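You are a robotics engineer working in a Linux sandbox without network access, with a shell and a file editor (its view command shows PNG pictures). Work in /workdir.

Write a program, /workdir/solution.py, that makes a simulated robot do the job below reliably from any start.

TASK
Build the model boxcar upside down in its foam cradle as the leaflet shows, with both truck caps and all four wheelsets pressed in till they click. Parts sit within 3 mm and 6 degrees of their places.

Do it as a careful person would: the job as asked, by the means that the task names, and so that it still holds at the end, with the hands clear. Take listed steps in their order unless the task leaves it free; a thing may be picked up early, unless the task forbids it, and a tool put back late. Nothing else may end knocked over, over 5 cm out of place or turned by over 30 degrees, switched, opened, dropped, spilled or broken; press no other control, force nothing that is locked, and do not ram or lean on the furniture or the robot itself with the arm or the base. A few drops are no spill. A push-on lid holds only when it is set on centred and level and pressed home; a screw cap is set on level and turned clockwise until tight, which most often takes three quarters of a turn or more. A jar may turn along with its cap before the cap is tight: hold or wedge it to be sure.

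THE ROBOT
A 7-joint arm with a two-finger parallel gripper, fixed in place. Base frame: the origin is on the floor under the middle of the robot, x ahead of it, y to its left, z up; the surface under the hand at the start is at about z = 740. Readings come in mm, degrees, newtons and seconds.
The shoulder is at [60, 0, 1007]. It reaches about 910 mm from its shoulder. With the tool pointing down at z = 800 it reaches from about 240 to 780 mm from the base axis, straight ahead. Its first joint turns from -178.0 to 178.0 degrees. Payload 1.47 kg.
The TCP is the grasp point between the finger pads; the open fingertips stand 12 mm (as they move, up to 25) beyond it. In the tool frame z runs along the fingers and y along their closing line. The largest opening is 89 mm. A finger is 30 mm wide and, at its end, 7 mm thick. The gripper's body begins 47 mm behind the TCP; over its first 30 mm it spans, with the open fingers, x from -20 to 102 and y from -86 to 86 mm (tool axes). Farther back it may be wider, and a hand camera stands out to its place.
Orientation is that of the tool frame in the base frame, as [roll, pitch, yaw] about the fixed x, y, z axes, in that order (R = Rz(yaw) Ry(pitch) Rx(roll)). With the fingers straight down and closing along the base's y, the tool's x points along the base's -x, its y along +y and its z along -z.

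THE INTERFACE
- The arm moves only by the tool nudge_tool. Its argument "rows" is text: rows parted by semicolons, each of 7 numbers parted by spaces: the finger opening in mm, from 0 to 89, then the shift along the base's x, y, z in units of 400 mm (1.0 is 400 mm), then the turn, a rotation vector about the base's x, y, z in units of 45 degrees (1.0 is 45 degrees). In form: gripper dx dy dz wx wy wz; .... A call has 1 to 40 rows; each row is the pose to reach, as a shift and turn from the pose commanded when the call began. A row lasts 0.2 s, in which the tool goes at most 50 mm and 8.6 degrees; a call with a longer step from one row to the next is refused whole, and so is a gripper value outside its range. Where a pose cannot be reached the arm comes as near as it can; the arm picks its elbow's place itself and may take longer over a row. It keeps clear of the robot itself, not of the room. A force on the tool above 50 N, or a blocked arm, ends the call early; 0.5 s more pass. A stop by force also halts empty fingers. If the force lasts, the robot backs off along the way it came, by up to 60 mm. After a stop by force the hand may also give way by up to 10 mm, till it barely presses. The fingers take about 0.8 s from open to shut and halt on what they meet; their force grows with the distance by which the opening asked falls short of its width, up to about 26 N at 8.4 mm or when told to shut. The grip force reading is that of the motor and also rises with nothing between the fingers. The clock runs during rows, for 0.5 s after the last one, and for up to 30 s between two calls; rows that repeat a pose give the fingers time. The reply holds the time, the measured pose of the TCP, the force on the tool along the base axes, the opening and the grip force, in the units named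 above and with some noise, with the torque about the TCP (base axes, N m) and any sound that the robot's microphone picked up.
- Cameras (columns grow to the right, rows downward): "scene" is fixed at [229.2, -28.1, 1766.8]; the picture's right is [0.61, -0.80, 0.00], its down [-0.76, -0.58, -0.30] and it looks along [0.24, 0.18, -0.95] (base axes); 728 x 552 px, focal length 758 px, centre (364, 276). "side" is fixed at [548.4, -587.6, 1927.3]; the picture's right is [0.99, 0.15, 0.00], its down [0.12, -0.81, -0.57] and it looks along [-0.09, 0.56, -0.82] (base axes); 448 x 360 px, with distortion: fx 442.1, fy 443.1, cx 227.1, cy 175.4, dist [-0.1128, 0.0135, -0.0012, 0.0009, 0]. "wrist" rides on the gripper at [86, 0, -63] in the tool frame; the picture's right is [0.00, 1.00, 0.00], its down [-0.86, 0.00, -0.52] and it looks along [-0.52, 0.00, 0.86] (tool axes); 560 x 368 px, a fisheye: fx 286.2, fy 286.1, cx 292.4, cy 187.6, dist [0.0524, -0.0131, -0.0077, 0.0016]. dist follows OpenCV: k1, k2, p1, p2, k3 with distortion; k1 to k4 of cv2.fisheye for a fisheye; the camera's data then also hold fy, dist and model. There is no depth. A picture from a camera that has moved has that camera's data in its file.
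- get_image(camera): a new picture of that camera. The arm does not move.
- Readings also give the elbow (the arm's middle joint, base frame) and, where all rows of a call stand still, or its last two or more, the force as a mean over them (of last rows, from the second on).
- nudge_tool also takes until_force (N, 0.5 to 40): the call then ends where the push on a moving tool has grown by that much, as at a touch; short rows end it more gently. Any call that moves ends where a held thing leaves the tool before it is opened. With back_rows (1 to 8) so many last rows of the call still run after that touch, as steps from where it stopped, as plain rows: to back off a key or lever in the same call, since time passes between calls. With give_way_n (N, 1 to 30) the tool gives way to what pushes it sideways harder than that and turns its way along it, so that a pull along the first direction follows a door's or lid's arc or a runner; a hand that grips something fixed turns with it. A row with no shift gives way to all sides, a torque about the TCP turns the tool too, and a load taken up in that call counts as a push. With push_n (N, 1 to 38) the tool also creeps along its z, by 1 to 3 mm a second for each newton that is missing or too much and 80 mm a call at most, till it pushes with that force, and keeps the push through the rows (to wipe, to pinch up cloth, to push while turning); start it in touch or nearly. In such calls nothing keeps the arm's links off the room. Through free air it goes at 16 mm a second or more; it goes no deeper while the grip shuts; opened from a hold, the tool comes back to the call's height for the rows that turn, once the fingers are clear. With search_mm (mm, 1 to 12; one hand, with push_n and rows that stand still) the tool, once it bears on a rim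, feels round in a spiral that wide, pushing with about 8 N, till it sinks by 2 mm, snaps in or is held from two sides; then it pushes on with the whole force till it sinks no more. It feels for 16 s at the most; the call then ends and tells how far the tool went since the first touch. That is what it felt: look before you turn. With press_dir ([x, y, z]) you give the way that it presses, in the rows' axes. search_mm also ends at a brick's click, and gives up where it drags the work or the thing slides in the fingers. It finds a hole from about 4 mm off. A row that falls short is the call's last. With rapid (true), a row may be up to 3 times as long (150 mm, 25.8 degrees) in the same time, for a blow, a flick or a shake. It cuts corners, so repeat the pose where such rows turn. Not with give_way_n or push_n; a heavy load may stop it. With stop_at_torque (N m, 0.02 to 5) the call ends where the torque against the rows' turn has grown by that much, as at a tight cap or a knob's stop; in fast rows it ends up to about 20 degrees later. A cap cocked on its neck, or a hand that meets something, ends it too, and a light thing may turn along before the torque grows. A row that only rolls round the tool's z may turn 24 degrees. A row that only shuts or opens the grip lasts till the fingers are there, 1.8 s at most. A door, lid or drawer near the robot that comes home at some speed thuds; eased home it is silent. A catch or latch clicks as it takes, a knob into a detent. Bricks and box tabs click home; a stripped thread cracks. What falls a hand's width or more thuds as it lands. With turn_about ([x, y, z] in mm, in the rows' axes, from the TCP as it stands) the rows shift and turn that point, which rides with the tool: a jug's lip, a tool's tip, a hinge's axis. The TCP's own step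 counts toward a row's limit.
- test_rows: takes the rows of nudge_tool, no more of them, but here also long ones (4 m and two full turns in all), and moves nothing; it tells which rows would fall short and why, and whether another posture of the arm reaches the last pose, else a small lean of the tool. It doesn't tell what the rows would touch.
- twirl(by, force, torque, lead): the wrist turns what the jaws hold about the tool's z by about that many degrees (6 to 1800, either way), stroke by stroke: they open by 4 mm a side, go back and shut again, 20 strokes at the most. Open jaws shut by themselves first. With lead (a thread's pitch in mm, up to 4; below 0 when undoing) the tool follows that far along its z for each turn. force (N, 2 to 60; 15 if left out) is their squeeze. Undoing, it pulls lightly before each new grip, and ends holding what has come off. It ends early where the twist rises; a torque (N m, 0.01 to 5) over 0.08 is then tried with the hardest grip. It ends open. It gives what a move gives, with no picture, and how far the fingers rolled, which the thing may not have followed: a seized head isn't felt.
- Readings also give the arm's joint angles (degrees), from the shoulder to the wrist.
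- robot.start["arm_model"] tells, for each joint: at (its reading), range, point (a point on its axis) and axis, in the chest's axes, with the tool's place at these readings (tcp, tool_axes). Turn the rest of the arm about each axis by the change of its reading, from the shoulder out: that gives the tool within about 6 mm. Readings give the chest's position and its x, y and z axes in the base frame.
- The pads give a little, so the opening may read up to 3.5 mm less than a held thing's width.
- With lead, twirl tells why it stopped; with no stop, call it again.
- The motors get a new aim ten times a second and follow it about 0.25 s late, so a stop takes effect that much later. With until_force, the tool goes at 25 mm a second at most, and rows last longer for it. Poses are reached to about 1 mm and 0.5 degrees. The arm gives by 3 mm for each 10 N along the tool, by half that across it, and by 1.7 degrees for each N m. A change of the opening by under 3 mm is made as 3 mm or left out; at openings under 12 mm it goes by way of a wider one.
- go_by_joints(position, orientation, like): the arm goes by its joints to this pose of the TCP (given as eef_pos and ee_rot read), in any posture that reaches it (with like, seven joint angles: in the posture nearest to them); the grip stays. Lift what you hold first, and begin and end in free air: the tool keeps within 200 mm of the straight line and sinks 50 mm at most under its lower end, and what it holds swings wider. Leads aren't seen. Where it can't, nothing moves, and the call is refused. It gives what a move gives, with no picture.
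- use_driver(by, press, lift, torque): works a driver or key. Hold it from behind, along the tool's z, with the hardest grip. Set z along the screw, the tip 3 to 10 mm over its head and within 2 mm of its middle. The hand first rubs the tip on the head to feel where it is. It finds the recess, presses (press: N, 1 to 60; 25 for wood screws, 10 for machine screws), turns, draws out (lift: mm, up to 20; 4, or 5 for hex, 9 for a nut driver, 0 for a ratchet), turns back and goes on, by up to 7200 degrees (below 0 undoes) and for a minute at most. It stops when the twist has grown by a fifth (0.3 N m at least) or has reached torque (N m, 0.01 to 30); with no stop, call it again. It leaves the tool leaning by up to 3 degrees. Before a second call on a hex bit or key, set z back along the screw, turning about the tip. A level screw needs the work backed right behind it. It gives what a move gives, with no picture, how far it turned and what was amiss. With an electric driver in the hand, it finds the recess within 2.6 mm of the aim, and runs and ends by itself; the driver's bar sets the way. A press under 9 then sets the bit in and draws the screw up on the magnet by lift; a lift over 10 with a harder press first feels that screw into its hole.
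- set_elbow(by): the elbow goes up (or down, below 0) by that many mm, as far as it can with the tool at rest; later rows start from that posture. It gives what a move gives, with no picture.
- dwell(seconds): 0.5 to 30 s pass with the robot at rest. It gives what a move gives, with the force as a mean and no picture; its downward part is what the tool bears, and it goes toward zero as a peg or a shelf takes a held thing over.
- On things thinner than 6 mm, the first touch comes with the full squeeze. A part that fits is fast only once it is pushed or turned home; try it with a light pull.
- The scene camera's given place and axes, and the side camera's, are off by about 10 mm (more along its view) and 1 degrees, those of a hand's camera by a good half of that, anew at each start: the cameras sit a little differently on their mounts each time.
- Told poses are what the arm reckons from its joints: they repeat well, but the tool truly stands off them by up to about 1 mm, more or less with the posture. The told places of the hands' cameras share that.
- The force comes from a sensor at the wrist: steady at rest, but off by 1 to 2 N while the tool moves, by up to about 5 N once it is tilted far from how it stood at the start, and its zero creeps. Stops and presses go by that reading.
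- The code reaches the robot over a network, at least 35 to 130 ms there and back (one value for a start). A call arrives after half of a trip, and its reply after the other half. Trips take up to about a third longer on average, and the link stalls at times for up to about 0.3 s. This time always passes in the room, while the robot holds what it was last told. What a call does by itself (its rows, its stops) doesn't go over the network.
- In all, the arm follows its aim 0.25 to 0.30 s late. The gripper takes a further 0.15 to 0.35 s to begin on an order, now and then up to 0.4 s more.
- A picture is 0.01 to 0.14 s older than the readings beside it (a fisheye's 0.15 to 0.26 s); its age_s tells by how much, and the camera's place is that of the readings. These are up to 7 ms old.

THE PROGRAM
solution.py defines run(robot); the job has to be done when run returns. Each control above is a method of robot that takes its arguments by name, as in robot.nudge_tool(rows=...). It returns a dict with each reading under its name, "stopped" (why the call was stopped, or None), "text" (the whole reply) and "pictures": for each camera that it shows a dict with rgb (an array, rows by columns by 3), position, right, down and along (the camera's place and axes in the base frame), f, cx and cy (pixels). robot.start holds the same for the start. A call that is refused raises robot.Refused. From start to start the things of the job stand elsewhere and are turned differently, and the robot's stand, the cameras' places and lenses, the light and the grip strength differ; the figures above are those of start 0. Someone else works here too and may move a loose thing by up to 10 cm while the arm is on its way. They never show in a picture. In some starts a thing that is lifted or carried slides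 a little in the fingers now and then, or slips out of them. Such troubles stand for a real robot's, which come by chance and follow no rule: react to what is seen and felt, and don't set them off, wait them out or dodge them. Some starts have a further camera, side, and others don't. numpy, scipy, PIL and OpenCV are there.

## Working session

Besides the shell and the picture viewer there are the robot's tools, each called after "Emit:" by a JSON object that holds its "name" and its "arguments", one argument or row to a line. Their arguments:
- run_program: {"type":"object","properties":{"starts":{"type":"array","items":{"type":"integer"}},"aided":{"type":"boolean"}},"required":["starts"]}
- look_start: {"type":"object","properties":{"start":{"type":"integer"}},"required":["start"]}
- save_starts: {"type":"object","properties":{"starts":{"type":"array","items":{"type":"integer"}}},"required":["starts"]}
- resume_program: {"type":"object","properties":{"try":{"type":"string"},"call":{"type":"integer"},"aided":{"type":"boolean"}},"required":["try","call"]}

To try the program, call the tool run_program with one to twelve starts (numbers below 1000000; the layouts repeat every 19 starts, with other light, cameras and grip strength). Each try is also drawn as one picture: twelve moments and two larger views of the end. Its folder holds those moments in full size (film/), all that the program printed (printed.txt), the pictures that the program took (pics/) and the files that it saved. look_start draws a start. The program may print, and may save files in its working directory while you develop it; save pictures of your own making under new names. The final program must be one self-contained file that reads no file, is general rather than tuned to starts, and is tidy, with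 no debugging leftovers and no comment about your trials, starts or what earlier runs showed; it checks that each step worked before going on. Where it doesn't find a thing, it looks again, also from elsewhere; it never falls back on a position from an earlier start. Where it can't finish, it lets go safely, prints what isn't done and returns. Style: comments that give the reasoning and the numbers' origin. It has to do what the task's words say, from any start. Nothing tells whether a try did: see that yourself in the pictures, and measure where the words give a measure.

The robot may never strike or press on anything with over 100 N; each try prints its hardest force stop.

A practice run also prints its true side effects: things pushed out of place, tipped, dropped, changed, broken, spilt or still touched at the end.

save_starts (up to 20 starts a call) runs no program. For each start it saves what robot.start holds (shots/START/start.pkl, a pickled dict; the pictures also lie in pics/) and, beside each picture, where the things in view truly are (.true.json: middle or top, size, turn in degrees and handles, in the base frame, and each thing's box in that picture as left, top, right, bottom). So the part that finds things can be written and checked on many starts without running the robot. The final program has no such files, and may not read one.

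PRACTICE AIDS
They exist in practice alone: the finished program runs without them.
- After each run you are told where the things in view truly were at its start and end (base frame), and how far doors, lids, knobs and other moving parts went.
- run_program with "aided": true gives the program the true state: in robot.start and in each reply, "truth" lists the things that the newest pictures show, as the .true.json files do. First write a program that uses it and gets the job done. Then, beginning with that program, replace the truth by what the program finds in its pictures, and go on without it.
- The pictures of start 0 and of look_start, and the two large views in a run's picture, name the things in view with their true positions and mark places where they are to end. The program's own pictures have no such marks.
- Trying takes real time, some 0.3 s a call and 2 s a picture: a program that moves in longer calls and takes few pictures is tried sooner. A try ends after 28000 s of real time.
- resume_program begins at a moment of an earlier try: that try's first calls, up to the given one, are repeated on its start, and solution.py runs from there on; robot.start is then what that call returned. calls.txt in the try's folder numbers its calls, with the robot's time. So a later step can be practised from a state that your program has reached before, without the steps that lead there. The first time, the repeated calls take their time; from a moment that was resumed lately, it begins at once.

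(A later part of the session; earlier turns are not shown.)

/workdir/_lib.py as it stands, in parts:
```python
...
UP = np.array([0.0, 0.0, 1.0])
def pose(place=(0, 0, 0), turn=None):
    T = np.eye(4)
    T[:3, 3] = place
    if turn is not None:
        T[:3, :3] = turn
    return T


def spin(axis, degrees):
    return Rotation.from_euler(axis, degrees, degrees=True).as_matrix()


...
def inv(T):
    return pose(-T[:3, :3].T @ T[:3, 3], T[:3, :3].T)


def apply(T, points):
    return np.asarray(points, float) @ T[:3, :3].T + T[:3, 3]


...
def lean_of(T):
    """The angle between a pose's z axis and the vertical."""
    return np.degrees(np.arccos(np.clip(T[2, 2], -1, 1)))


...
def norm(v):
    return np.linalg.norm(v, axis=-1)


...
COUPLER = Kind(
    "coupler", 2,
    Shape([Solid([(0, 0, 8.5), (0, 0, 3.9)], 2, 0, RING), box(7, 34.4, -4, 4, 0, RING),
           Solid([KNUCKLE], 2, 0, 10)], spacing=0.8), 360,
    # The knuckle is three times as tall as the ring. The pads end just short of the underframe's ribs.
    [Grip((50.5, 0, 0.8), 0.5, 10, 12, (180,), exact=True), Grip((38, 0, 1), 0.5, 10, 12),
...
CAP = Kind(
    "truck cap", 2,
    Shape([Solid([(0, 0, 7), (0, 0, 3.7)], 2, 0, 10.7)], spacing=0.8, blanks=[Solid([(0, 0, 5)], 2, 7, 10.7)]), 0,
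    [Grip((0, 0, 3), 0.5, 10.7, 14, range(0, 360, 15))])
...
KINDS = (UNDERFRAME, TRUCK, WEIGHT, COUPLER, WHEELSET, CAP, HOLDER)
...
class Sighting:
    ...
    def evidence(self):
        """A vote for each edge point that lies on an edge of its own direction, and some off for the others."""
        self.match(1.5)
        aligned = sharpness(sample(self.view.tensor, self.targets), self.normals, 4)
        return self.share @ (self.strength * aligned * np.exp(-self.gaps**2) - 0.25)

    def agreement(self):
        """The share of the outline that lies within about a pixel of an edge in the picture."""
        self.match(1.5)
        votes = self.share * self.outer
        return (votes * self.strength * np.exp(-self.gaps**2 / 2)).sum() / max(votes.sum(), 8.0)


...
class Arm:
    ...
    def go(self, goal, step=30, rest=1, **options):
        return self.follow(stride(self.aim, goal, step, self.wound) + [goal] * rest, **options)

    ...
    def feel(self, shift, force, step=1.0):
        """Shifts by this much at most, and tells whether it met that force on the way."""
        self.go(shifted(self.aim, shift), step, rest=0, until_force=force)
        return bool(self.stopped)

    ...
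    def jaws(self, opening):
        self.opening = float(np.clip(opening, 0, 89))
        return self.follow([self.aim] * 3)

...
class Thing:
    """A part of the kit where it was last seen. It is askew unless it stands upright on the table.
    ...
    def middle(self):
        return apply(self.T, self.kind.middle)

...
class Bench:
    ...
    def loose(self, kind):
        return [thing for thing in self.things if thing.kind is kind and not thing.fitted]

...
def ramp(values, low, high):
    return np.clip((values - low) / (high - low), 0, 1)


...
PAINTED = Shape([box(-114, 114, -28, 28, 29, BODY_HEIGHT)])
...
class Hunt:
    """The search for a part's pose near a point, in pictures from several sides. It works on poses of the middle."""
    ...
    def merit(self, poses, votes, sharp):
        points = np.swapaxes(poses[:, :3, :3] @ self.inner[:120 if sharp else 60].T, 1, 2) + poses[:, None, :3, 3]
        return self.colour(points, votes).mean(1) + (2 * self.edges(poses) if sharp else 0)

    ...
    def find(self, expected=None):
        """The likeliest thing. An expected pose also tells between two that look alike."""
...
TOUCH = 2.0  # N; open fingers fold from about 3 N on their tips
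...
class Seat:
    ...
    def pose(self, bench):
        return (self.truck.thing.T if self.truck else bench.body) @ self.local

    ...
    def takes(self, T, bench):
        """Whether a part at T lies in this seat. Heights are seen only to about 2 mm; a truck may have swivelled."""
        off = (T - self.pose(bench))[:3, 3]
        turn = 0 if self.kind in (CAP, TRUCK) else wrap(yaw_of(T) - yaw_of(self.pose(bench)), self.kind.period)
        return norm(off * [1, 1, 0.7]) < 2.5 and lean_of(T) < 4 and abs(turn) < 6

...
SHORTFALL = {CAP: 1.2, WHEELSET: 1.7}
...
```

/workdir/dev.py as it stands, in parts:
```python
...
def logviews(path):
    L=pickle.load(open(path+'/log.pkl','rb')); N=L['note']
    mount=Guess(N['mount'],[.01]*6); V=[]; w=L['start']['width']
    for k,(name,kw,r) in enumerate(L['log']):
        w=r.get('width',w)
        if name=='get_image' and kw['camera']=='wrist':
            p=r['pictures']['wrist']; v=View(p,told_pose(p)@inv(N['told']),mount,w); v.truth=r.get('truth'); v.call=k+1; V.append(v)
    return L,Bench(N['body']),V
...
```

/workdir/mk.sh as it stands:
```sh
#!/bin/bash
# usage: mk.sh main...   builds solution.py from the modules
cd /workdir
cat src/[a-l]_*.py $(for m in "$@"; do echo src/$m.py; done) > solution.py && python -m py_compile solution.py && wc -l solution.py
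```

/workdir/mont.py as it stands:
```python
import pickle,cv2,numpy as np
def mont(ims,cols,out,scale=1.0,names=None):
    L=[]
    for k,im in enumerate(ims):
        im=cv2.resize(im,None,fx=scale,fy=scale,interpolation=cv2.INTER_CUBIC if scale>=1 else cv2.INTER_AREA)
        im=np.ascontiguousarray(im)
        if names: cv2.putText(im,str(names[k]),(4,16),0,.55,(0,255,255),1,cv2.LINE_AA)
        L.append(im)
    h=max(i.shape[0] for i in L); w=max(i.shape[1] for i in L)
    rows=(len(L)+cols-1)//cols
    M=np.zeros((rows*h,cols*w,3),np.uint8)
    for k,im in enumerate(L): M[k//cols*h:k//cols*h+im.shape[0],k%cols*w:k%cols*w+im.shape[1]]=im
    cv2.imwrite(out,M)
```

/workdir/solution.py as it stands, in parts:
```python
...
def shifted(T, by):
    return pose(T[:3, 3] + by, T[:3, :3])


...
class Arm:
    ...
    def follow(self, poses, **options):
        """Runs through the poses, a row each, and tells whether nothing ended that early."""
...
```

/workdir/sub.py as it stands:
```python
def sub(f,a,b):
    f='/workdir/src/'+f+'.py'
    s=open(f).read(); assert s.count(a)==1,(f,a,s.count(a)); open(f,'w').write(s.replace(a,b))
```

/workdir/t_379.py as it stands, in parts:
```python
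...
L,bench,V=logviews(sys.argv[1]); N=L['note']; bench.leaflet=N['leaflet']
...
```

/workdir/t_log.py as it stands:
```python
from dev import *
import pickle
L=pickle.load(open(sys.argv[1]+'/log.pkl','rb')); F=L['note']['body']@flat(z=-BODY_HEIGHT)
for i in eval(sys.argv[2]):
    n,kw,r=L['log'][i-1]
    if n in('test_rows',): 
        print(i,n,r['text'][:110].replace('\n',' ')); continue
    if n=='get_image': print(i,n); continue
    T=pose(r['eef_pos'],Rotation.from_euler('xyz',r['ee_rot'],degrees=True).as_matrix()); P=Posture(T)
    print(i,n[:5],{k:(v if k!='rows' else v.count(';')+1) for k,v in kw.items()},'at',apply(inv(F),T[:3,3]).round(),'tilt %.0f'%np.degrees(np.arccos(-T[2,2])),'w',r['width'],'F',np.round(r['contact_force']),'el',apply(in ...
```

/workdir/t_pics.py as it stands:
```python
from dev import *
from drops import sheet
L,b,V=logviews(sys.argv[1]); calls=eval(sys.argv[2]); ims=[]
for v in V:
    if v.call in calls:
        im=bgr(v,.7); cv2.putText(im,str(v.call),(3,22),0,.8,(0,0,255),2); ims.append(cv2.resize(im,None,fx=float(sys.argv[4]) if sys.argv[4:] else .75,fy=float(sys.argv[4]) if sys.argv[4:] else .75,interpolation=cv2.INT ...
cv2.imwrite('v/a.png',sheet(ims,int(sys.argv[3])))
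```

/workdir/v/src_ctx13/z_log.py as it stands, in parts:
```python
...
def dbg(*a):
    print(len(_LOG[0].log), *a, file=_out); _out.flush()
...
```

```bash
cd /workdir && sed -n 77,87p runs/053_start390/dev.txt | cut -c1-200; python t_log.py runs/053_start390 "range(343,348)" | cut -c1-260; python t_pics.py runs/053_start390 "[344,351,608,646]" 2 1.4
```

```text
328 approach coupler w12 turn 180 tilt 0 slide 0 skew 0 moved [-0.02  0.43  0.26  0.   -0.    0.56] agree 0.95 True
331 down False 0.2
332 shut 12.0 12
338 measure slack [-0.46  0.6  -0.12 -0.02] body 0.96 truck [] hand [ 0.19  0.43  1.5  -0.1   0.44  1.07] 0.9
338 off [-0.49 -1.55 56.34 -0.27 -0.63  1.18]
341 measure slack [-0.41  0.49 -0.17 -0.03] body 0.91 truck [] hand [0.06 0.48 1.89 0.04 0.73 1.03] 0.88
341 off [-0.17  0.56 18.41  0.04 -0.27  0.17]
344 measure slack [-0.33  0.44 -0.02  0.01] body 0.91 truck [] hand [ 0.04  0.49  1.92 -0.06  0.79  1.07] 0.88
344 off [ 0.33  0.02 18.73 -0.22  0.16 -0.34]
345 sunk coupler at the left end 4.54
351 check coupler at the left end slack [-0.37  0.41 -0.2  -0.04] body 0.97 truck [] [ 0.33  0.18  2.6  -1.06 -0.67 -0.55] 0.81
343 nudge {'rows': 2} at [-131.    1.  111.] tilt 1 w 12.0 F [0. 0. 0.] el [-126. -413.  452.] J [46, 41, -1, 77, 2, 62, 91]  
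344 get_image
345 nudge {'rows': 22, 'until_force': 2.0} at [-131.    1.   97.] tilt 1 w 12.0 F [-0.  0.  1.] el [-127. -410.  448.] J [46, 42, -1, 78, 2, 60, 91] stopped in row 16: the force on the tool changed by as much as was asked; the commanded po 
346 nudge {'rows': 3} at [-131.    1.   97.] tilt 1 w 20.3 F [0. 0. 0.] el [-127. -410.  448.] J [46, 42, -1, 78, 2, 60, 91]  
347 nudge {'rows': 6} at [-131.    1.  122.] tilt 1 w 20.3 F [0. 0. 0.] el [-126. -415.  455.] J [46, 41, -1, 76, 2, 63, 91]  
```

View /workdir/v/a.png

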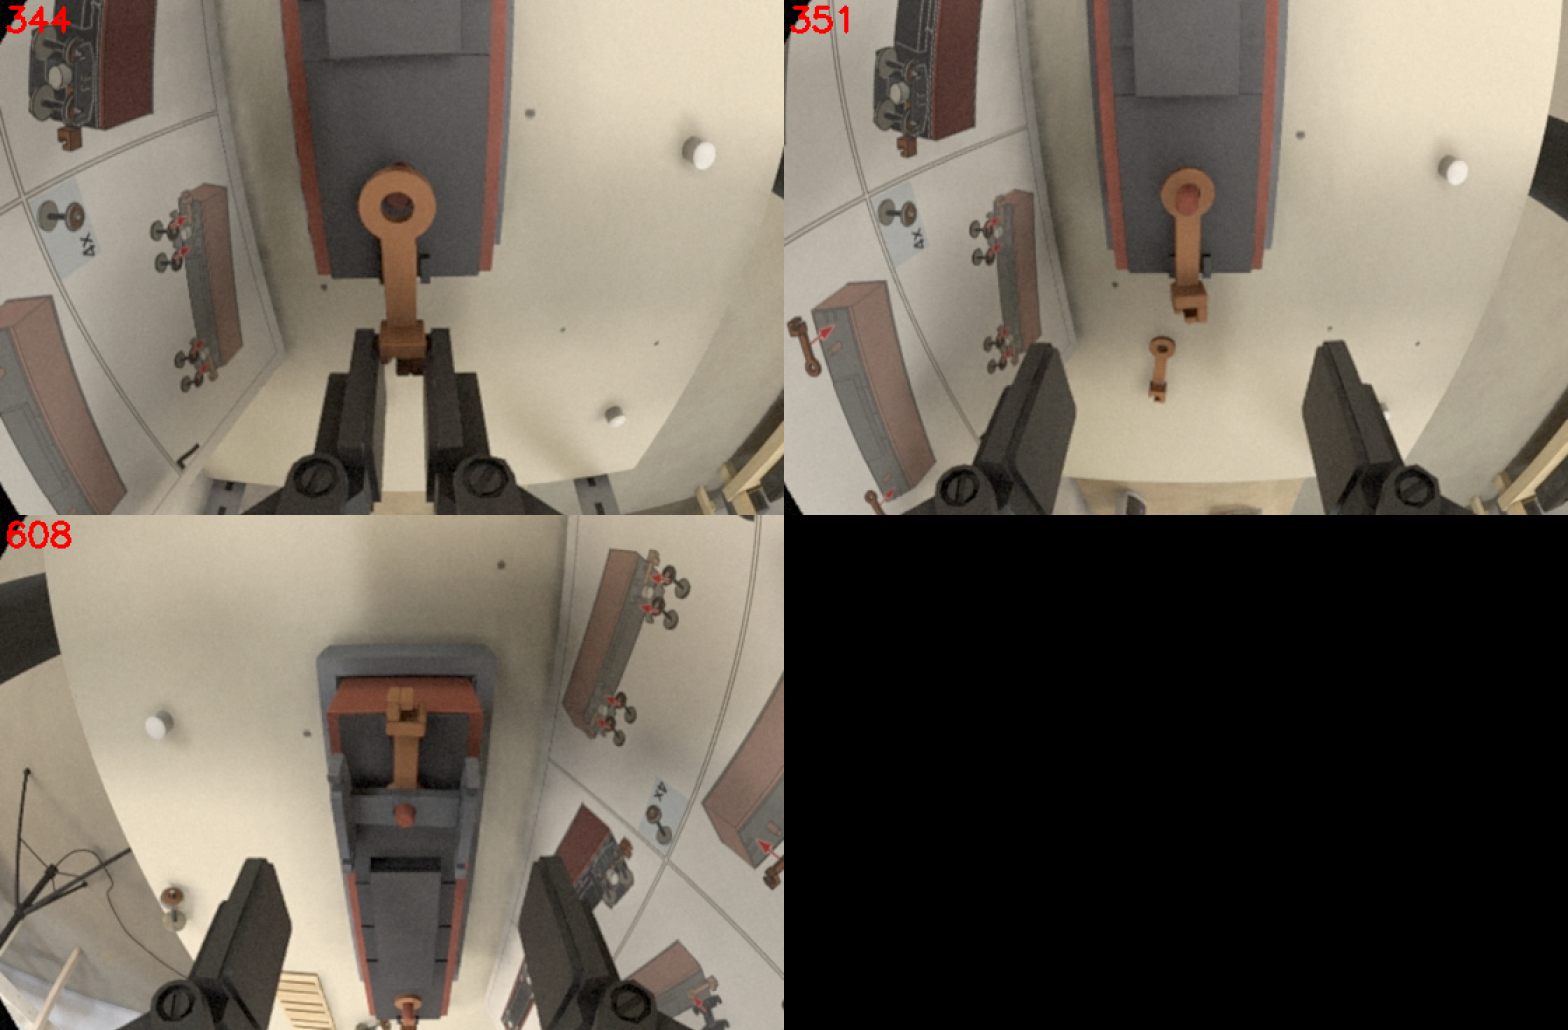

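```bash
cd /workdir && for r in "048_start388 182" "052_start398 162" "040_start347 144" "041_start363 122" "037_start325 118" "036_start301 160" "033_start309 204" "038_start334 138" "039_start345 149"; do set -- $r; echo "== $1"; awk -v c=$2 '$1>=c-6' runs/$1/dev.txt | grep -E "coupler|adopt|sunk truck|press truck|check truck" | cut -c1-170 | sed 's/slack.*truck \[[^]]*\]//' | head -16; done; cat src/f_arm.py
```

```text
== 048_start388
176 sunk coupler at the right end 4.77
182 check coupler at the right end  [ 0.13 -0.13  3.75 -1.45 -0.66 -0.71] 0.79
182 give up coupler at the right end
192 examine coupler [99.  0. 73.] -> [99.  0. 76.] askew 10 [0.5, -0.46] 0.89
195 approach coupler pinch w12 tilt 0 incline -10 cost 14 rel 3
216 examine coupler [240.  61.   5.] -> [240.  61.   6.] flat 0 [0.72, 0.71] 0.92
220 approach coupler w12 turn 180 tilt 0 slide 0 skew 0 moved [ 0.29  0.27 -0.56  0.    0.   -0.06] agree 0.96 True
237 sunk coupler at the right end 1.75
243 check coupler at the right end  [ 0.39  0.15  1.14 -0.29  0.48 -0.17] 0.92
261 sunk truck frame at the left end 0.03
267 check truck frame at the left end  [ 0.19 -0.45  0.45 -0.02 -0.15 -0.42] 0.84
299 sunk truck frame at the right end 0.23
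305 check truck frame at the right end  [ 0.04  0.2   0.43  0.1  -0.39  0.03] 0.88
328 sunk truck cap at the left end 1.41
334 check truck cap at the left end  [ 0.09 -0.06  1.12 -0.02  0.24  0.  ] 0.95
342 press truck cap at the left end 2.0 9.5 ['snap'] 0.6
== 052_start398
156 sunk coupler at the right end 4.79
162 check coupler at the right end  [ 0.07 -0.22  3.6  -1.52 -0.89  0.28] 0.78
162 give up coupler at the right end
172 examine coupler [99.  0. 73.] -> [98.  1. 76.] askew 10 [0.62, -0.53] 0.89
175 approach coupler pinch w12 tilt 0 incline -10 cost 14 rel 3
195 examine coupler [ 30. -89.   5.] -> [ 31. -89.   6.] flat 0 [0.68, 0.67] 0.87
199 approach coupler w12 turn 180 tilt 0 slide 0 skew 0 moved [ 0.62 -0.09 -0.75  0.    0.    0.02] agree 0.94 True
212 sunk coupler at the right end 0.94
218 check coupler at the right end  [0.38 0.16 0.67 0.11 0.95 0.02] 0.88
238 sunk truck frame at the left end 0.37
244 check truck frame at the left end  [ 0.34 -0.23  1.02  0.4  -0.13 -0.24] 0.75
279 sunk truck frame at the right end 0.08
286 check truck frame at the right end  [ 0.59  0.15  0.5  -0.23 -0.56 -0.04] 0.8
303 sunk truck cap at the left end 0.93
309 check truck cap at the left end  [0.18 0.25 0.83 0.01 0.28 0.  ] 0.94
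318 press truck cap at the left end 2.0 11.0 ['snap'] 0.7
== 040_start347
138 sunk coupler at the right end 4.3
144 check coupler at the right end  [ 0.34 -0.13  3.39 -1.06 -0.32 -0.26] 0.78
162 sunk truck frame at the left end 0.36
168 check truck frame at the left end  [-0.07 -0.19  0.35  0.14 -0.39 -0.1 ] 0.81
186 sunk truck frame at the right end 0.27
192 check truck frame at the right end  [ 0.44  0.24  0.4  -0.14 -0.55 -0.04] 0.82
210 sunk truck cap at the left end 0.36
216 check truck cap at the left end  [-0.05  0.05  1.44  0.12  0.3   0.  ] 0.95
224 press truck cap at the left end 1.8 9.5 ['snap'] 0.7
242 sunk truck cap at the right end 0.75
248 check truck cap at the right end  [-0.01  0.02  1.3  -0.05  0.27  0.  ] 0.94
256 press truck cap at the right end 2.2 9.5 ['snap'] 0.8
305 adopt wheelset at the left end
368 adopt wheelset at the left end
== 041_start363
116 sunk coupler at the left end 4.2
122 check coupler at the left end  [ 0.38  0.13  2.65 -1.23 -0.94 -0.7 ] 0.8
126 approach coupler w12 turn 180 tilt 0 slide 0 skew 0 moved [ 0.27 -0.8   0.42  0.   -0.   -0.21] agree 0.95 True
139 sunk coupler at the right end 1.2
145 check coupler at the right end  [ 0.34 -0.1   0.39  0.04  0.24  0.05] 0.94
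177 sunk truck frame at the left end 0.57
183 check truck frame at the left end  [-0.04 -0.19  0.45  0.11 -0.16 -0.07] 0.85
215 sunk truck frame at the right end 0.2
221 check truck frame at the right end  [ 0.43  0.19  0.39 -0.29 -0.7   0.23] 0.88
245 sunk truck cap at the left end 0.9
251 check truck cap at the left end  [-0.08 -0.01  1.14  0.07  0.3   0.  ] 0.93
260 press truck cap at the left end 2.1 11.0 ['snap'] 0.7
278 sunk truck cap at the right end 1.22
284 check truck cap at the right end  [ 0.19 -0.11  0.84 -0.05  0.28 -0.  ] 0.96
293 press truck cap at the right end 2.0 11.0 ['snap'] 0.8
== 037_start325
112 sunk coupler at the left end 4.47
118 check coupler at the left end  [ 0.35  0.13  2.81 -1.42 -0.83 -0.21] 0.82
122 approach coupler w12 turn 180 tilt 0 slide 0 skew 0 moved [ 0.63  0.    0.14  0.   -0.   -0.52] agree 0.94 True
133 search coupler [-299.41   30.28] [0.87]
143 examine coupler [-349.   63.    5.] -> [-349.   63.    6.] flat 0 [0.72, 0.69] 0.91
148 approach coupler w12 turn 180 tilt -12 slide 0 skew 0 moved [ 0.68  0.17 -0.88 -0.    0.   -0.04] agree 0.93 True
161 approach coupler w12 turn 180 tilt 0 slide 0 skew 0 moved [-0.02 -0.63  0.38 -0.   -0.   -0.41] agree 0.94 True
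178 sunk coupler at the right end 1.79
185 check coupler at the right end  [ 0.4   0.25  0.7  -0.29  0.53  0.19] 0.94
218 sunk truck frame at the left end 0.53
224 check truck frame at the left end  [ 0.08 -0.22  0.3   0.21  0.1   0.34] 0.85
279 sunk truck frame at the right end 0.07
285 check truck frame at the right end  [ 0.46  0.16  0.36 -0.26 -0.44  0.26] 0.84
302 sunk truck cap at the left end 0.85
308 check truck cap at the left end  [0.11 0.02 0.85 0.13 0.29 0.  ] 0.94
313 press truck cap at the left end 2.1 8.0 ['snap'] 0.6
== 036_start301
160 check coupler at the right end  [ 0.39  0.02  2.86  1.48 -0.33 -0.08] 0.81
177 sunk truck frame at the left end 11.83
187 sunk truck frame at the left end 0.14
193 check truck frame at the left end  [-0.07 -0.32  0.07  0.31  0.08  0.25] 0.82
229 sunk truck frame at the right end 0.72
235 check truck frame at the right end  [ 0.53  0.24 -0.15 -0.3  -0.31  0.37] 0.77
252 sunk truck cap at the left end 0.84
258 check truck cap at the left end  [0.22 0.17 1.62 0.05 0.24 0.  ] 0.9
264 press truck cap at the left end 1.7 9.5 ['snap'] 0.3
290 sunk truck cap at the right end 0.73
296 check truck cap at the right end  [ 0.15 -0.16  2.1   0.07  0.25 -0.  ] 0.94
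302 press truck cap at the right end 1.7 9.5 ['snap'] 0.4
== 033_start309
198 sunk coupler at the right end 4.91
204 check coupler at the right end  [ 0.65 -0.22  3.1   0.9  -0.57 -0.08] 0.72
221 sunk truck frame at the left end 0.64
227 check truck frame at the left end  [ 0.78 -0.21  0.91 -0.02 -0.3   0.28] 0.74
293 sunk truck frame at the right end 0.99
299 check truck frame at the right end  [-0.07  0.22  0.27  0.12 -0.73 -0.01] 0.78
317 sunk truck cap at the left end 0.37
323 check truck cap at the left end  [ 0.22  0.05  1.6   0.07  0.29 -0.  ] 0.96
328 press truck cap at the left end 2.0 8.0 ['snap'] 0.8
349 sunk truck cap at the right end -0.46
355 check truck cap at the right end  [ 0.26  0.02  1.15  0.04  0.31 -0.  ] 0.93
361 press truck cap at the right end 2.1 9.5 ['snap'] 0.7
== 038_start334
132 sunk coupler at the right end 4.95
138 check coupler at the right end  [ 0.6  -0.16  2.36  0.63  0.8   0.1 ] 0.72
155 sunk truck frame at the left end 0.42
161 check truck frame at the left end  [-0.1  -0.18  0.5   0.18 -0.15  0.27] 0.81
198 sunk truck frame at the right end 0.71
204 check truck frame at the right end  [ 0.55  0.17  0.69 -0.35 -0.62 -0.17] 0.79
222 sunk truck cap at the left end 1.09
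228 check truck cap at the left end  [0.04 0.43 1.31 0.09 0.29 0.  ] 0.94
234 press truck cap at the left end 2.0 9.5 ['snap'] 0.5
252 sunk truck cap at the right end 0.79
258 check truck cap at the right end  [-0.08 -0.18  1.79  0.02  0.25 -0.  ] 0.98
264 press truck cap at the right end 1.8 9.5 ['snap'] 0.5
== 039_start345
149 check coupler at the left end  [ 0.6   0.08  2.15 -1.33 -0.85 -0.26] 0.86
153 approach coupler w17 turn 180 tilt 0 slide 5 skew 0 moved [ 1.09  1.38 -0.    0.   -0.    0.22] agree 0.96 True
168 approach coupler w12 turn 180 tilt 0 slide 0 skew 0 moved [-0.69 -1.16  0.24 -0.   -0.    0.12] agree 0.96 True
182 sunk coupler at the right end 0.87
188 check coupler at the right end  [ 0.39  0.11  0.46 -0.14  0.36  0.08] 0.93
205 sunk truck frame at the left end 0.54
211 check truck frame at the left end  [ 0.31 -0.31  0.88  0.06 -0.8  -0.08] 0.88
243 sunk truck frame at the right end 0.36
249 check truck frame at the right end  [ 0.03  0.27  0.42 -0.06 -0.09 -0.07] 0.83
266 sunk truck cap at the left end 0.48
272 check truck cap at the left end  [-0.11  0.05  1.25  0.08  0.34  0.  ] 0.96
278 press truck cap at the left end 1.9 9.5 ['snap'] 0.5
300 sunk truck cap at the right end 0.95
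306 check truck cap at the right end  [-0.2   0.14  1.29 -0.01  0.19  0.  ] 0.96
311 press truck cap at the right end 1.8 8.0 ['snap'] 0.5
# ---------------------------------------------------------------- the arm

class Trouble(Exception):
    """A step did not work; the text says why."""


def swing_and_heading(tool):
    """Splits the tool's turn into a heading, followed by a swing (a rotation vector) off the plumb."""
    axis = np.cross(-UP, tool[:3, 2])
    swing = unit(axis) * np.arctan2(norm(axis), -tool[2, 2])
    return swing, yaw_of(Rotation.from_rotvec(-swing).as_matrix() @ tool[:3, :3])


def stride(start, end, step, wound=None):
    """Poses from start (left out) to end, turning the way that keeps the last joint in its range."""
    (swing0, heading0), (swing1, heading1) = swing_and_heading(start), swing_and_heading(end)
    wind0, wind1 = Posture(start).wind, Posture(end).wind
    if wound is not None:
        wind0 = wound + wrap(wind0 - wound)
    # Heading and wind add up to the arm's bearing, which changes by less than half a turn.
    turn = wrap(heading1 + wind1 - heading0 - wind0) + wind0 - wind1
    if abs(wrap(heading1 - heading0)) < 8:
        turn = wrap(heading1 - heading0)
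    degrees = abs(turn) + np.degrees(norm(swing1 - swing0))  # a row may turn by 8.6 at most
    count = int(max(1, np.ceil(norm(end[:3, 3] - start[:3, 3]) / step), np.ceil(degrees / 8)))
    return [pose(start[:3, 3] + t * (end - start)[:3, 3],
                 Rotation.from_rotvec(swing0 + t * (swing1 - swing0)).as_matrix() @ downward(heading0 + t * turn))
            for t in np.arange(1, count + 1) / count]


class Arm:
    """Moves in absolute poses. The robot's rows count from the pose last commanded, the aim."""

    def __init__(self, robot):
        self.robot, self.heard, self.knocks = robot, [], 0
        self.note(robot.start)
        self.aim, self.opening = self.tool, min(89.0, self.width)
        self.told_mount = inv(self.tool) @ told_pose(robot.start["pictures"]["wrist"])
        self.mount = Guess(self.told_mount, [8, 8, 8, 0.6, 0.6, 0.6])

    def note(self, reply):
        self.tool = pose(reply["eef_pos"], Rotation.from_euler("xyz", reply["ee_rot"], degrees=True).as_matrix())
        self.width, self.stopped = reply["width"], reply["stopped"]
        self.wound, self.elbow = reply["joint angles"][6], np.array(reply["elbow"])
        self.force = np.array(reply["contact_force"])
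        self.heard += re.findall("snap|click|pop", str(reply.get("heard")))

    def rows(self, poses):
        rows, last = [], np.zeros(3)
        for T in poses:
            turn = Rotation.from_matrix(T[:3, :3] @ self.aim[:3, :3].T).as_rotvec(degrees=True)
            # Past half a turn the rotation vector has to run on, not flip over.
            last = min(turn, turn - 360 * unit(turn), key=lambda vector: norm(vector - last))
            values = (self.opening, *(T[:3, 3] - self.aim[:3, 3]) / 400, *last / 45)
            rows.append(" ".join(f"{value:.6f}" for value in values))
        return "; ".join(rows)

    def can_follow(self, poses):
        every = len(poses) // 40 + 1
        return "would fall short" not in self.robot.test_rows(rows=self.rows(poses[::-every][::-1]))["text"]

    def follow(self, poses, **options):
        """Runs through the poses, a row each, and tells whether nothing ended that early."""
        for k in range(0, len(poses), 36):
            some = poses[k:k + 36]
            self.note(self.robot.nudge_tool(rows=self.rows(some), **options))
            start, self.aim = self.aim, some[-1]
            miss = untwist(inv(self.aim) @ self.tool)
            if "on the row's line" in str(self.stopped):
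                # Such moves are straight, and the aim stays on their line, as far along as the tool got.
                way = unit((self.aim - start)[:3, 3])
                self.aim = shifted(self.aim, way * (way @ (self.tool - self.aim)[:3, 3]))
                return False
            if self.stopped or norm(miss[:3]) > 4 or norm(miss[3:]) > 3:
                self.aim = self.tool
                if re.search("blocked|passed its limit", str(self.stopped)):
                    self.back_out([start] + some)
                return False
        return True

    def back_out(self, way):
        """After a knock, goes back a little along the way it came, which is known to be free."""
        reached = np.argmin([norm(untwist(inv(T) @ self.tool) * [1, 1, 1, 4, 4, 4]) for T in way])
        rows = []
        for T in way[max(0, reached - 2):max(1, reached)][::-1]:
            rows += stride(rows[-1] if rows else self.aim, T, 15)
        self.note(self.robot.nudge_tool(rows=self.rows(rows)))
        self.aim, self.knocks = self.tool, self.knocks + 1
        if self.knocks == 3:
            raise Trouble("the arm keeps meeting something that it hasn't seen")

    def go(self, goal, step=30, rest=1, **options):
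        return self.follow(stride(self.aim, goal, step, self.wound) + [goal] * rest, **options)

    def rise(self, height, step=15):
        return self.go(shifted(self.aim, height * UP), step)

    def feel(self, shift, force, step=1.0):
        """Shifts by this much at most, and tells whether it met that force on the way."""
        self.go(shifted(self.aim, shift), step, rest=0, until_force=force)
        return bool(self.stopped)

    def push(self, force, **options):
        """Pushes along the fingers with this force. The aim sinks meanwhile, by the arm's give."""
        self.note(self.robot.nudge_tool(rows=self.rows([self.aim] * 4), push_n=force, **options))

    def ease_off(self, height):
        """Rises from a push, and takes the aim afresh from where the arm then is."""
        self.note(self.robot.nudge_tool(rows=self.rows([shifted(self.aim, k * UP) for k in np.linspace(2, height, 8)]
                                                       + [shifted(self.aim, height * UP)] * 2)))
        self.aim = self.tool

    def jaws(self, opening):
        self.opening = float(np.clip(opening, 0, 89))
        return self.follow([self.aim] * 3)

    def look(self):
        picture = self.robot.get_image(camera="wrist")["pictures"]["wrist"]
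        return View(picture, told_pose(picture) @ inv(self.told_mount), self.mount, self.width)
```

```bash
cd /workdir && cp -r src v/src_ctx14 && python - <<'E'
from sub import sub
sub('i_stray','''        if k and layers[k - 1][0] is PAINTED:  # a fallen underframe may cover most of the red
            tints''','''        painted = k > 0 and layers[k - 1][0] is PAINTED
        if painted:  # a fallen underframe may cover most of the red
            tints''')
sub('i_stray','''        # Shadows and side faces are darker by up to a half, and a little paler.
        odd = np.max([ramp(light, 0.15, 0.3), ramp(-light, 0.6, 0.9),
''','''        # Shadows and side faces are darker by up to a half, and a little paler. Of the body, it may be
        # mostly the sides that show, so its lit rim must not count as strange.
        odd = np.max([ramp(light, 0.15, 0.3) * (not painted), ramp(-light, 0.6, 0.9),
''')
sub('i_stray','''        thing.merit = (sum(s.evidence() for s in sightings) / self.full
                       + 0.3 * self.merit((guess.T @ pose(kind.middle))[None], self.votes, False)[0]
                       - 0.02 * max(0, afloat - 5, within - 7))
''','''        # Nor can it be its twin that has been fitted already.
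        twin = any(t.fitted and t.kind is kind and norm(t.middle() - thing.middle()) < 8 for t in bench.things)
        thing.merit = (sum(s.evidence() for s in sightings) / self.full
                       + 0.3 * self.merit((guess.T @ pose(kind.middle))[None], self.votes, False)[0]
                       - 0.02 * max(0, afloat - 5, within - 7) - twin)
''')
sub('k_build','''            # A coupler that lands on the post would soon swing in the jaws. A cap is let go just short of
            # its catch: one that meets it with a jolt latches there, too high, and leaves the truck loose.
            force, beyond = {COUPLER: (TOUCH, 3), CAP: (TOUCH, -2.2)}.get(seat.kind, (4, 3))
            arm.feel(((home - arm.tool)[2, 3] - beyond) * UP, force, 0.7 if seat.kind is CAP else 1.0)
            short = (arm.tool - home)[2, 3] - SHORTFALL.get(seat.kind, 0)
            dbg('sunk', seat, round(short, 2))
            # Once it is well on the post, a part finds the rest of its way by itself.
            allowed = max(2.2, seat.lead / 2 - 1)
''','''            # Once it is well on the post, a part finds the rest of its way by itself.
            short, allowed = self.sink(seat, home), max(2.2, seat.lead / 2 - 1)
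            # A coupler's shank has 0.6 mm to spare between two ribs. If it lands on one, 3.3 mm too high,
            # it is swung about the post to one side and then to the other.
            for turn in (1.5, -3):
                if seat.kind is COUPLER and 3 < short < allowed:
                    ring = (arm.aim @ pilot.in_hand)[:3, 3]
                    arm.go(pose(ring + 3 * UP, spin("z", turn)) @ pose(-ring) @ arm.aim, 1, rest=2)
                    short = self.sink(seat, home)
''')
sub('k_build','''    def put_in(self, seat):
''','''    def sink(self, seat, home):
        """Lowers the held part till it touches. Tells how far it stays short of where it is to be let go."""
        # A coupler that lands on the post would soon swing in the jaws. A cap is let go just short of
        # its catch: one that meets it with a jolt latches there, too high, and leaves the truck loose.
        force, beyond = {COUPLER: (TOUCH, 3), CAP: (TOUCH, -2.2)}.get(seat.kind, (4, 3))
        self.arm.feel(((home - self.arm.tool)[2, 3] - beyond) * UP, force, 0.7 if seat.kind is CAP else 1.0)
        dbg('sunk', seat, round((self.arm.tool - home)[2, 3] - SHORTFALL.get(seat.kind, 0), 2))
        return (self.arm.tool - home)[2, 3] - SHORTFALL.get(seat.kind, 0)

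    def put_in(self, seat):
''')
sub('k_build','''        seen = part.agreement() > 0.5 and seat.takes(part.guess.T, self.bench) and not self.cocked
''','''        # From this near, a part in its seat is seen within 2.1 mm of its height.
        seen = (part.agreement() > 0.5 and seat.takes(part.guess.T, self.bench)
                and abs(part.guess.T - T)[2, 3] < 2.4 and not self.cocked)
''')
E
python t_379.py runs/053_start379 "[239,242,245,248]" coupler | tail -4; python t_379.py runs/053_start379 "[289,292,295]" coupler | tail -3; cat src/y_state.py | cut -c1-200; cat src/y14.py src/y13.py src/y12.py; cat state.py; cat src/z_log.py src/l_main.py
```

```text
239 [(0.25, [150.0, -35.0, 6.0]), (0.09, [81.0, 0.0, 85.0]), (0.01, [120.0, 22.0, 31.0]), (0.0, [108.0, -86.0, 6.0])]
242 [(0.27, [151.0, -35.0, 6.0]), (0.07, [81.0, 1.0, 84.0]), (0.03, [35.0, 24.0, 68.0]), (0.03, [45.0, -30.0, 31.0])]
245 [(0.28, [149.0, -37.0, 6.0]), (0.15, [81.0, 3.0, 84.0]), (0.04, [-14.0, 29.0, 43.0]), (0.01, [39.0, 35.0, 31.0])]
248 [(0.26, [149.0, -35.0, 6.0]), (0.22, [103.0, 29.0, 66.0]), (0.08, [86.0, -3.0, 86.0]), (0.01, [86.0, -60.0, 6.0])]
289 [(0.27, [152.0, -35.0, 6.0]), (0.19, [-75.0, 2.0, 85.0]), (0.08, [75.0, 4.0, 76.0]), (0.07, [-124.0, -1.0, 81.0])]
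292 [(0.29, [150.0, -35.0, 6.0]), (0.18, [-96.0, 1.0, 72.0]), (0.1, [81.0, 0.0, 84.0]), (0.06, [-59.0, -29.0, 43.0])]
295 [(0.3, [-75.0, 0.0, 80.0]), (0.23, [150.0, -35.0, 6.0]), (0.12, [82.0, 0.0, 85.0]), (0.02, [-23.0, 23.0, 68.0])]

def restore(robot):
    if 'wrist' not in robot.start['pictures']: robot.start['pictures']['wrist'] = robot.get_image(camera='wrist')['pictures']['wrist']
    arm = Arm(robot); arm.told_mount = np.array([[1.56e-05, -0.8552435, -0.5182264, 85.6], [0.9999997, 0.0003814, -0.0005994, -0.4], [0.0007102, -0.5182262, 0.8552433, -63.8], [0.0, 0.0, 0.0, 1.0]]); 
    bench = Bench(np.array([[0.7069469, 0.7072666, -0.0, 389.5068464], [-0.7072666, 0.7069469, -0.0, 374.2852928], [-0.0, 0.0, 1.0, 804.1413599], [0.0, 0.0, 0.0, 1.0]])); bench.leaflet = np.array([[0.
    K = {k.name: k for k in KINDS}
    for n, T, score, fitted in [('steel weight', np.array([[0.7075234, 0.7066899, -0.0, 389.5360697], [-0.7066899, 0.7075234, -0.0, 374.7844381], [-0.0, 0.0, 1.0, 804.1413599], [0.0, 0.0, 0.0, 1.0]]),
        bench.things.append(Thing(K[n], T, score)); bench.things[-1].fitted = fitted
    NOTE['body'] = bench.body; NOTE['mount'] = arm.mount.T; NOTE['told'] = arm.told_mount; NOTE['leaflet'] = bench.leaflet
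    return Pilot(arm, bench)
def run(robot):
    pilot = restore(robot); arm, bench = pilot.arm, pilot.bench
    b = Builder(pilot); seat = b.seats[3]
    for s, t in zip(b.seats, [t for t in bench.things if t.fitted]): s.thing = t
    thing = bench.loose(COUPLER)[0]
    b.picker.grasp = [g for g in grasps_of(COUPLER) if g.fits][0]
    if arm.width < 15:
        arm.opening = 0; pilot.held, pilot.in_hand = thing, b.picker.grasp.in_hand
        b.put_in(seat); b.bed_down()
    else:
        bench.forget(thing); seat.fill(bench)
    if seat.thing and not b.check(seat): b.give_up(seat)
    if not seat.thing: b.fit_part(seat)
    b.fit_part(b.seats[4]); b.fit_part(b.seats[5])
    print('done')
MODE='x'
def run(robot):
    pilot = restore(robot); arm, bench = pilot.arm, pilot.bench
    b = Builder(pilot)
    for seat, t in zip(b.seats, [t for t in bench.things if t.fitted]): seat.thing = t
    if MODE == 'lost':
        for t in bench.loose(COUPLER): bench.forget(t)
        b.picker.upset.add(COUPLER); b.picker.last_seen = np.array([368., 397, 745])
    b.fit_part(b.seats[3])
"""usage: state.py RUN CALL -> src/y_state.py with restore(robot) (dev only)"""
import sys,pickle,numpy as np
run,call=sys.argv[1],int(sys.argv[2])
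L=pickle.load(open(run+'/log.pkl','rb')); N=L['note']
r=lambda T:'None' if T is None else 'np.array(%s)'%np.round(T,7).tolist()
S=[s for s in N.get('states',[]) if s[0]<=call]
things=S[-1][1] if S else []
open('src/y_state.py','w').write(f'''
def restore(robot):
    if 'wrist' not in robot.start['pictures']: robot.start['pictures']['wrist'] = robot.get_image(camera='wrist')['pictures']['wrist']
    arm = Arm(robot); arm.told_mount = {r(N['told'])}; arm.mount = Guess({r(N['mount'])}, [.01] * 6)
    bench = Bench({r(N['body'])}); bench.leaflet = {r(N['leaflet'])}
    K = {{k.name: k for k in KINDS}}
    for n, T, score, fitted in [{', '.join('(%r, %s, %.2f, %r)'%(n,r(T),s,f) for n,T,s,f in things)}]:
        bench.things.append(Thing(K[n], T, score)); bench.things[-1].fitted = fitted
    NOTE['body'] = bench.body; NOTE['mount'] = arm.mount.T; NOTE['told'] = arm.told_mount; NOTE['leaflet'] = bench.leaflet
    return Pilot(arm, bench)
''')


# ---- development only
import pickle, time, traceback
NOTE = {}; _LOG = []
np.set_printoptions(precision=2, suppress=True, linewidth=200, legacy='1.25')
class Logged:
    def __init__(self, robot):
        self.robot, self.start, self.Refused, self.log = robot, robot.start, robot.Refused, []
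    def __getattr__(self, name):
        def call(**kw):
            r = getattr(self.robot, name)(**kw)
            self.log.append((name, kw, r))
            return r
        return call
_out = open('dev.txt', 'w')
def dbg(*a):
    print(len(_LOG[0].log), *a, file=_out); _out.flush()
_run = run
def run(robot):
    r = Logged(robot); _LOG.append(r); t = time.process_time()
    try:
        _run(r)
    finally:
        print('cpu', round(time.process_time() - t), 'calls', len(r.log), 'pics', sum(n == 'get_image' for n, _, _ in r.log))
        pickle.dump(dict(start=r.start, log=r.log, note=NOTE), open('log.pkl', 'wb'))
def snap(pilot):
    NOTE.setdefault('states', []).append((len(pilot.arm.robot.log), [(t.kind.name, t.T, t.score, t.fitted) for t in pilot.bench.things]))
# ---------------------------------------------------------------- the job

def stand_clear(builder):
    """Lets go of what may still be in the hand, on the table if it can, and takes the hand away."""
    arm, pilot, bench = builder.arm, builder.pilot, builder.bench
    if builder.picker.holds():
        builder.picker.set_down()
    if not pilot.look_at(bench.body[:3, 3], 280):
        arm.rise(40)


def run(robot):
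    builder = None
    try:
        pilot, found = locate_body(Arm(robot))
        survey(pilot, found)
        builder = Builder(pilot)
        bench = pilot.bench; NOTE['body'] = bench.body; NOTE['mount'] = pilot.arm.mount.T; NOTE['told'] = pilot.arm.told_mount; NOTE['leaflet'] = bench.leaflet; snap(pilot); dbg('things', [(t.kind.name[:7], round(t.score, 2)) for t in bench.things]); HOOK(builder)
        builder.build()
    except Exception as trouble:  # whatever has gone wrong, the hand is to let go and stand clear
        print(f"Stopped: {trouble}.")
        dbg(traceback.format_exc())
    undone = builder.unfinished() if builder else [str(seat) for seat in leaflet_steps()]
    print("Not done: " + ", ".join(undone) + "." if undone else "The boxcar is built.")
    if builder:
        try:
            stand_clear(builder)
        except (Trouble, robot.Refused) as trouble:
            print(f"The hand could not be taken away: {trouble}.")
```

```bash
cd /workdir && python - <<'E'
from sub import sub
sub('i_stray','''        # Nor can it be its twin that has been fitted already.
        twin = any(t.fitted and t.kind is kind and norm(t.middle() - thing.middle()) < 8 for t in bench.things)
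''','''        # Nor must one of its kind that has been fitted be taken for it.
        twin = any(norm(t.middle() - thing.middle()) < max(8, kind.high[0] / 2)
                   for t in bench.things if t.fitted and t.kind is kind)
''')
E
cat > t_rehunt.py <<'E'
from dev import *
import time
K={k.name:k for k in KINDS}
for run in sys.argv[1:]:
    L,bench,V=logviews(run); N=L['note']; bench.leaflet=N['leaflet']
    for call,name,point,expected,T,n,things in N.get('hunts',[]):
        q=apply(inv(bench.frame),point)
        if abs(q[0])>170 or abs(q[1])>80: continue
        views=[v for v in V if v.call<=call][-n:]
        bench.things=[Thing(K[a],b,c,fitted=d) for a,b,c,d in things]
        h=Hunt(K[name],point,views,bench); t=h.find(expected)
        old=Thing(K[name],T)
        line=[l for l in open(run+'/dev.txt') if l.startswith('%d examine'%call)][0].strip().split('->')[1]
        print(run[5:],call,name[:9],'old',line,'| new',apply(inv(bench.frame),t.middle()).round(),round(lean_of(t.T)),[float(x) for x in h.dev],'%.2f'%t.score,'' if norm(old.middle()-t.middle())<3 else '  <<<',flush=True)
E
(timeout 500 python t_rehunt.py runs/053_start379 runs/053_start376 runs/053_start381 > v/r1.txt 2>&1 &) ; timeout 500 python t_rehunt.py runs/053_start390 runs/053_start385 runs/053_start387 runs/052_start398 > v/r2.txt 2>&1; sleep 5; cat v/r1.txt v/r2.txt
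```

```text
053_start379 88 steel wei old  [ 1. -0. 69.] askew 2 [0.56, -0.59] 0.84 | new [ 1. -0. 69.] 3 [0.55, -0.59] 0.84 
053_start379 128 underfram old  [  1. -10.  85.] askew 38 [0.37, -0.3] 0.79 | new [  1. -10.  85.] 38 [0.37, -0.3] 0.79 
053_start379 257 coupler old  [82. 30. 64.] askew 66 [0.16, -0.56] 0.63 | new [12. 26. 68.] 91 [0.1, -0.63] 0.42   <<<
053_start379 266 coupler old  [34. 31. 62.] askew 67 [0.18, -0.53] 0.66 | new [28. 31. 63.] 67 [0.1, -0.59] 0.64   <<<
053_start379 286 coupler old  [-7. 31. 64.] askew 62 [0.03, -0.6] 0.55 | new [34. 31. 64.] 62 [-0.01, -0.6] 0.51   <<<
053_start379 304 coupler old  [88. 33. 47.] askew 90 [0.09, -0.53] 0.67 | new [85. 33. 49.] 88 [0.11, -0.49] 0.61   <<<
053_start379 313 coupler old  [-98.   0.  74.] askew 1 [0.42, -0.56] 0.92 | new [-98.   1.   5.] 0 [-0.61, -0.56] 0.18   <<<
053_start379 442 truck fra old  [88.  0. 87.] askew 42 [0.42, -0.7] 0.81 | new [88.  0. 87.] 42 [0.43, -0.71] 0.81 
053_start376 87 steel wei old  [ 5.  8. 74.] askew 25 [0.6, -0.6] 0.91 | new [ 5.  8. 74.] 27 [0.58, -0.6] 0.92 
053_start376 105 steel wei old  [ 9. 21. 69.] askew 4 [0.53, -0.59] 0.8 | new [ 9. 21. 69.] 4 [0.52, -0.57] 0.80 
053_start376 188 underfram old  [  2. -79.   6.] flat 0 [0.43, 0.43] 0.8 | new [  2. -79.   6.] 0 [0.4, 0.41] 0.80 
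053_start376 403 truck fra old  [-62.   2.  76.] askew 1 [0.4, -0.68] 0.75 | new [-62.   2.  76.] 0 [0.41, -0.66] 0.75 
053_start381 103 steel wei old  [11. 11. 72.] askew 21 [0.53, -0.6] 0.72 | new [11. 11. 72.] 21 [0.49, -0.62] 0.72 
053_start381 200 underfram old  [  0. -71.  20.] askew 24 [0.53, 0.06] 0.81 | new [  0. -71.  20.] 24 [0.54, 0.07] 0.81 
053_start381 320 coupler old  [ 81. -21.  74.] askew 0 [0.63, -0.52] 0.84 | new [ 81. -21.  74.] 0 [0.59, -0.52] 0.84 
053_start381 454 truck fra old  [72.  0. 87.] askew 42 [0.43, -0.67] 0.83 | new [72.  0. 87.] 42 [0.45, -0.66] 0.83 
053_start390 106 steel wei old  [-5. -7. 72.] askew 28 [0.58, -0.56] 0.81 | new [-5. -7. 72.] 28 [0.58, -0.56] 0.81 
053_start390 124 steel wei old  [ -5. -16.  69.] askew 3 [0.55, -0.51] 0.8 | new [ -5. -16.  69.] 3 [0.55, -0.51] 0.80 
053_start390 247 underfram old  [ 12. -67.   6.] flat 0 [0.28, 0.27] 0.66 | new [ 12. -67.   6.] 0 [0.25, 0.24] 0.66 
053_start390 256 underfram old  [ 12. -67.   6.] flat 0 [0.22, 0.21] 0.63 | new [ 12. -67.   6.] 0 [0.29, 0.28] 0.63 
053_start390 300 underfram old  [-156.  -76.    6.] flat 0 [0.35, 0.36] 0.69 | new [-156.  -76.    6.] 0 [0.25, 0.25] 0.69 
053_start390 536 truck fra old  [-63.  -3.  78.] askew 10 [0.29, -0.67] 0.66 | new [-63.  -3.  79.] 11 [0.33, -0.69] 0.66 
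053_start390 546 truck fra old  [-64.  -3.  79.] askew 11 [0.29, -0.64] 0.69 | new [-64.  -3.  79.] 11 [0.33, -0.64] 0.69 
053_start385 77 steel wei old  [  0. -14.  72.] askew 22 [0.54, -0.58] 0.76 | new [  0. -14.  72.] 22 [0.54, -0.57] 0.76 
053_start385 173 underfram old  [-0. -0. 68.] askew 0 [0.27, -0.46] 0.65 | new [-0. -0. 68.] 0 [0.24, -0.45] 0.65 
053_start385 183 underfram old  [ 1.  0. 69.] askew 1 [0.25, -0.43] 0.66 | new [ 0.  0. 69.] 1 [0.26, -0.41] 0.66 
053_start385 511 truck fra old  [99. 12. 80.] askew 11 [0.27, -0.57] 0.64 | new [99. 12. 78.] 11 [0.27, -0.55] 0.63 
053_start385 520 truck fra old  [99. 12. 80.] askew 11 [0.32, -0.6] 0.68 | new [99. 12. 80.] 11 [0.33, -0.61] 0.68 
053_start387 85 steel wei old  [-7. 19. 75.] askew 87 [0.59, -0.67] 0.92 | new [-7. 19. 75.] 87 [0.58, -0.7] 0.92 
053_start387 178 underfram old  [  2. -10.  85.] askew 37 [0.35, -0.5] 0.73 | new [  1. -10.  84.] 37 [0.3, -0.52] 0.73 
053_start387 390 truck fra old  [-66.  52.  24.] askew 83 [0.14, -0.63] 0.66 | new [-66.  52.  24.] 83 [0.16, -0.61] 0.65 
053_start387 399 truck fra old  [-66.  51.  24.] askew 83 [0.11, -0.65] 0.58 | new [-66.  49.  24.] 87 [0.14, -0.57] 0.62 
053_start387 409 truck fra old  [-65.  55.  25.] askew 74 [0.04, -0.55] 0.62 | new [-66.  49.  25.] 89 [0.12, -0.48] 0.68   <<<
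053_start387 451 truck fra old  [-109.   42.   24.] askew 56 [-0.02, -0.46] 0.0 | new [-150.   51.   82.] 163 [0.12, -0.57] 0.59   <<<
053_start387 460 truck fra old  [41. -9. 89.] askew 76 [0.03, -0.63] 0.35 | new [41.  3. 84.] 58 [0.01, -0.67] 0.34   <<<
053_start387 470 truck fra old  [ 56. -10.  88.] askew 77 [0.04, -0.62] 0.37 | new [ 75. -10.  87.] 103 [0.01, -0.61] 0.38   <<<
053_start387 479 truck fra old  [-66.  47.  25.] askew 93 [0.16, -0.55] 0.73 | new [-66.  47.  25.] 93 [0.17, -0.53] 0.73 
053_start387 488 truck fra old  [-65.  49.  24.] askew 89 [0.26, -0.56] 0.73 | new [-66.  49.  24.] 89 [0.23, -0.59] 0.74 
053_start387 506 truck fra old  [-67.  48.  24.] askew 89 [0.22, -0.53] 0.74 | new [-67.  50.  24.] 84 [0.22, -0.53] 0.67 
053_start387 515 truck fra old  [-67.  48.  25.] askew 90 [0.21, -0.61] 0.75 | new [-67.  48.  25.] 89 [0.23, -0.54] 0.75 
053_start387 533 truck fra old  [-63.  49.  24.] askew 89 [0.22, -0.63] 0.72 | new [-63.  49.  24.] 87 [0.23, -0.56] 0.71 
053_start387 542 truck fra old  [-63.  48.  24.] askew 89 [0.25, -0.55] 0.78 | new [-63.  48.  24.] 90 [0.25, -0.58] 0.79 
052_start398 172 coupler old  [98.  1. 76.] askew 10 [0.62, -0.53] 0.89 | new [98.  1. 76.] 10 [0.61, -0.58] 0.89 
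```

```bash
cd /workdir && cat > src/y16.py <<'E'
# dev: swings the couplers onto a rib
def HOOK(b):
    arm, pilot = b.arm, b.pilot
    rng = np.random.default_rng(int(abs(arm.robot.start['eef_pos'][0]) * 10))
    del b.seats[4:]
    line_up = b.line_up
    def swung(seat, *a):
        home = line_up(seat, *a)
        if home is not None and seat.kind is COUPLER:
            turn = rng.choice([-1.7, 1.7]); ring = (arm.aim @ pilot.in_hand)[:3, 3]; dbg('SWING', turn)
            goal = pose(ring, spin('z', turn)) @ pose(-ring) @ arm.aim
            arm.follow([shifted(goal, k * UP) for k in (3, 3, 1.5, 0)])
        return home
    b.line_up = swung
E
./mk.sh y0 z_log y16; tail -18 solution.py | head -5
```

```text
2633 solution.py
        print('cpu', round(time.process_time() - t), 'calls', len(r.log), 'pics', sum(n == 'get_image' for n, _, _ in r.log))
        pickle.dump(dict(start=r.start, log=r.log, note=NOTE), open('log.pkl', 'wb'))
def snap(pilot):
    NOTE.setdefault('states', []).append((len(pilot.arm.robot.log), [(t.kind.name, t.T, t.score, t.fitted) for t in pilot.bench.things]))
# dev: swings the couplers onto a rib
```

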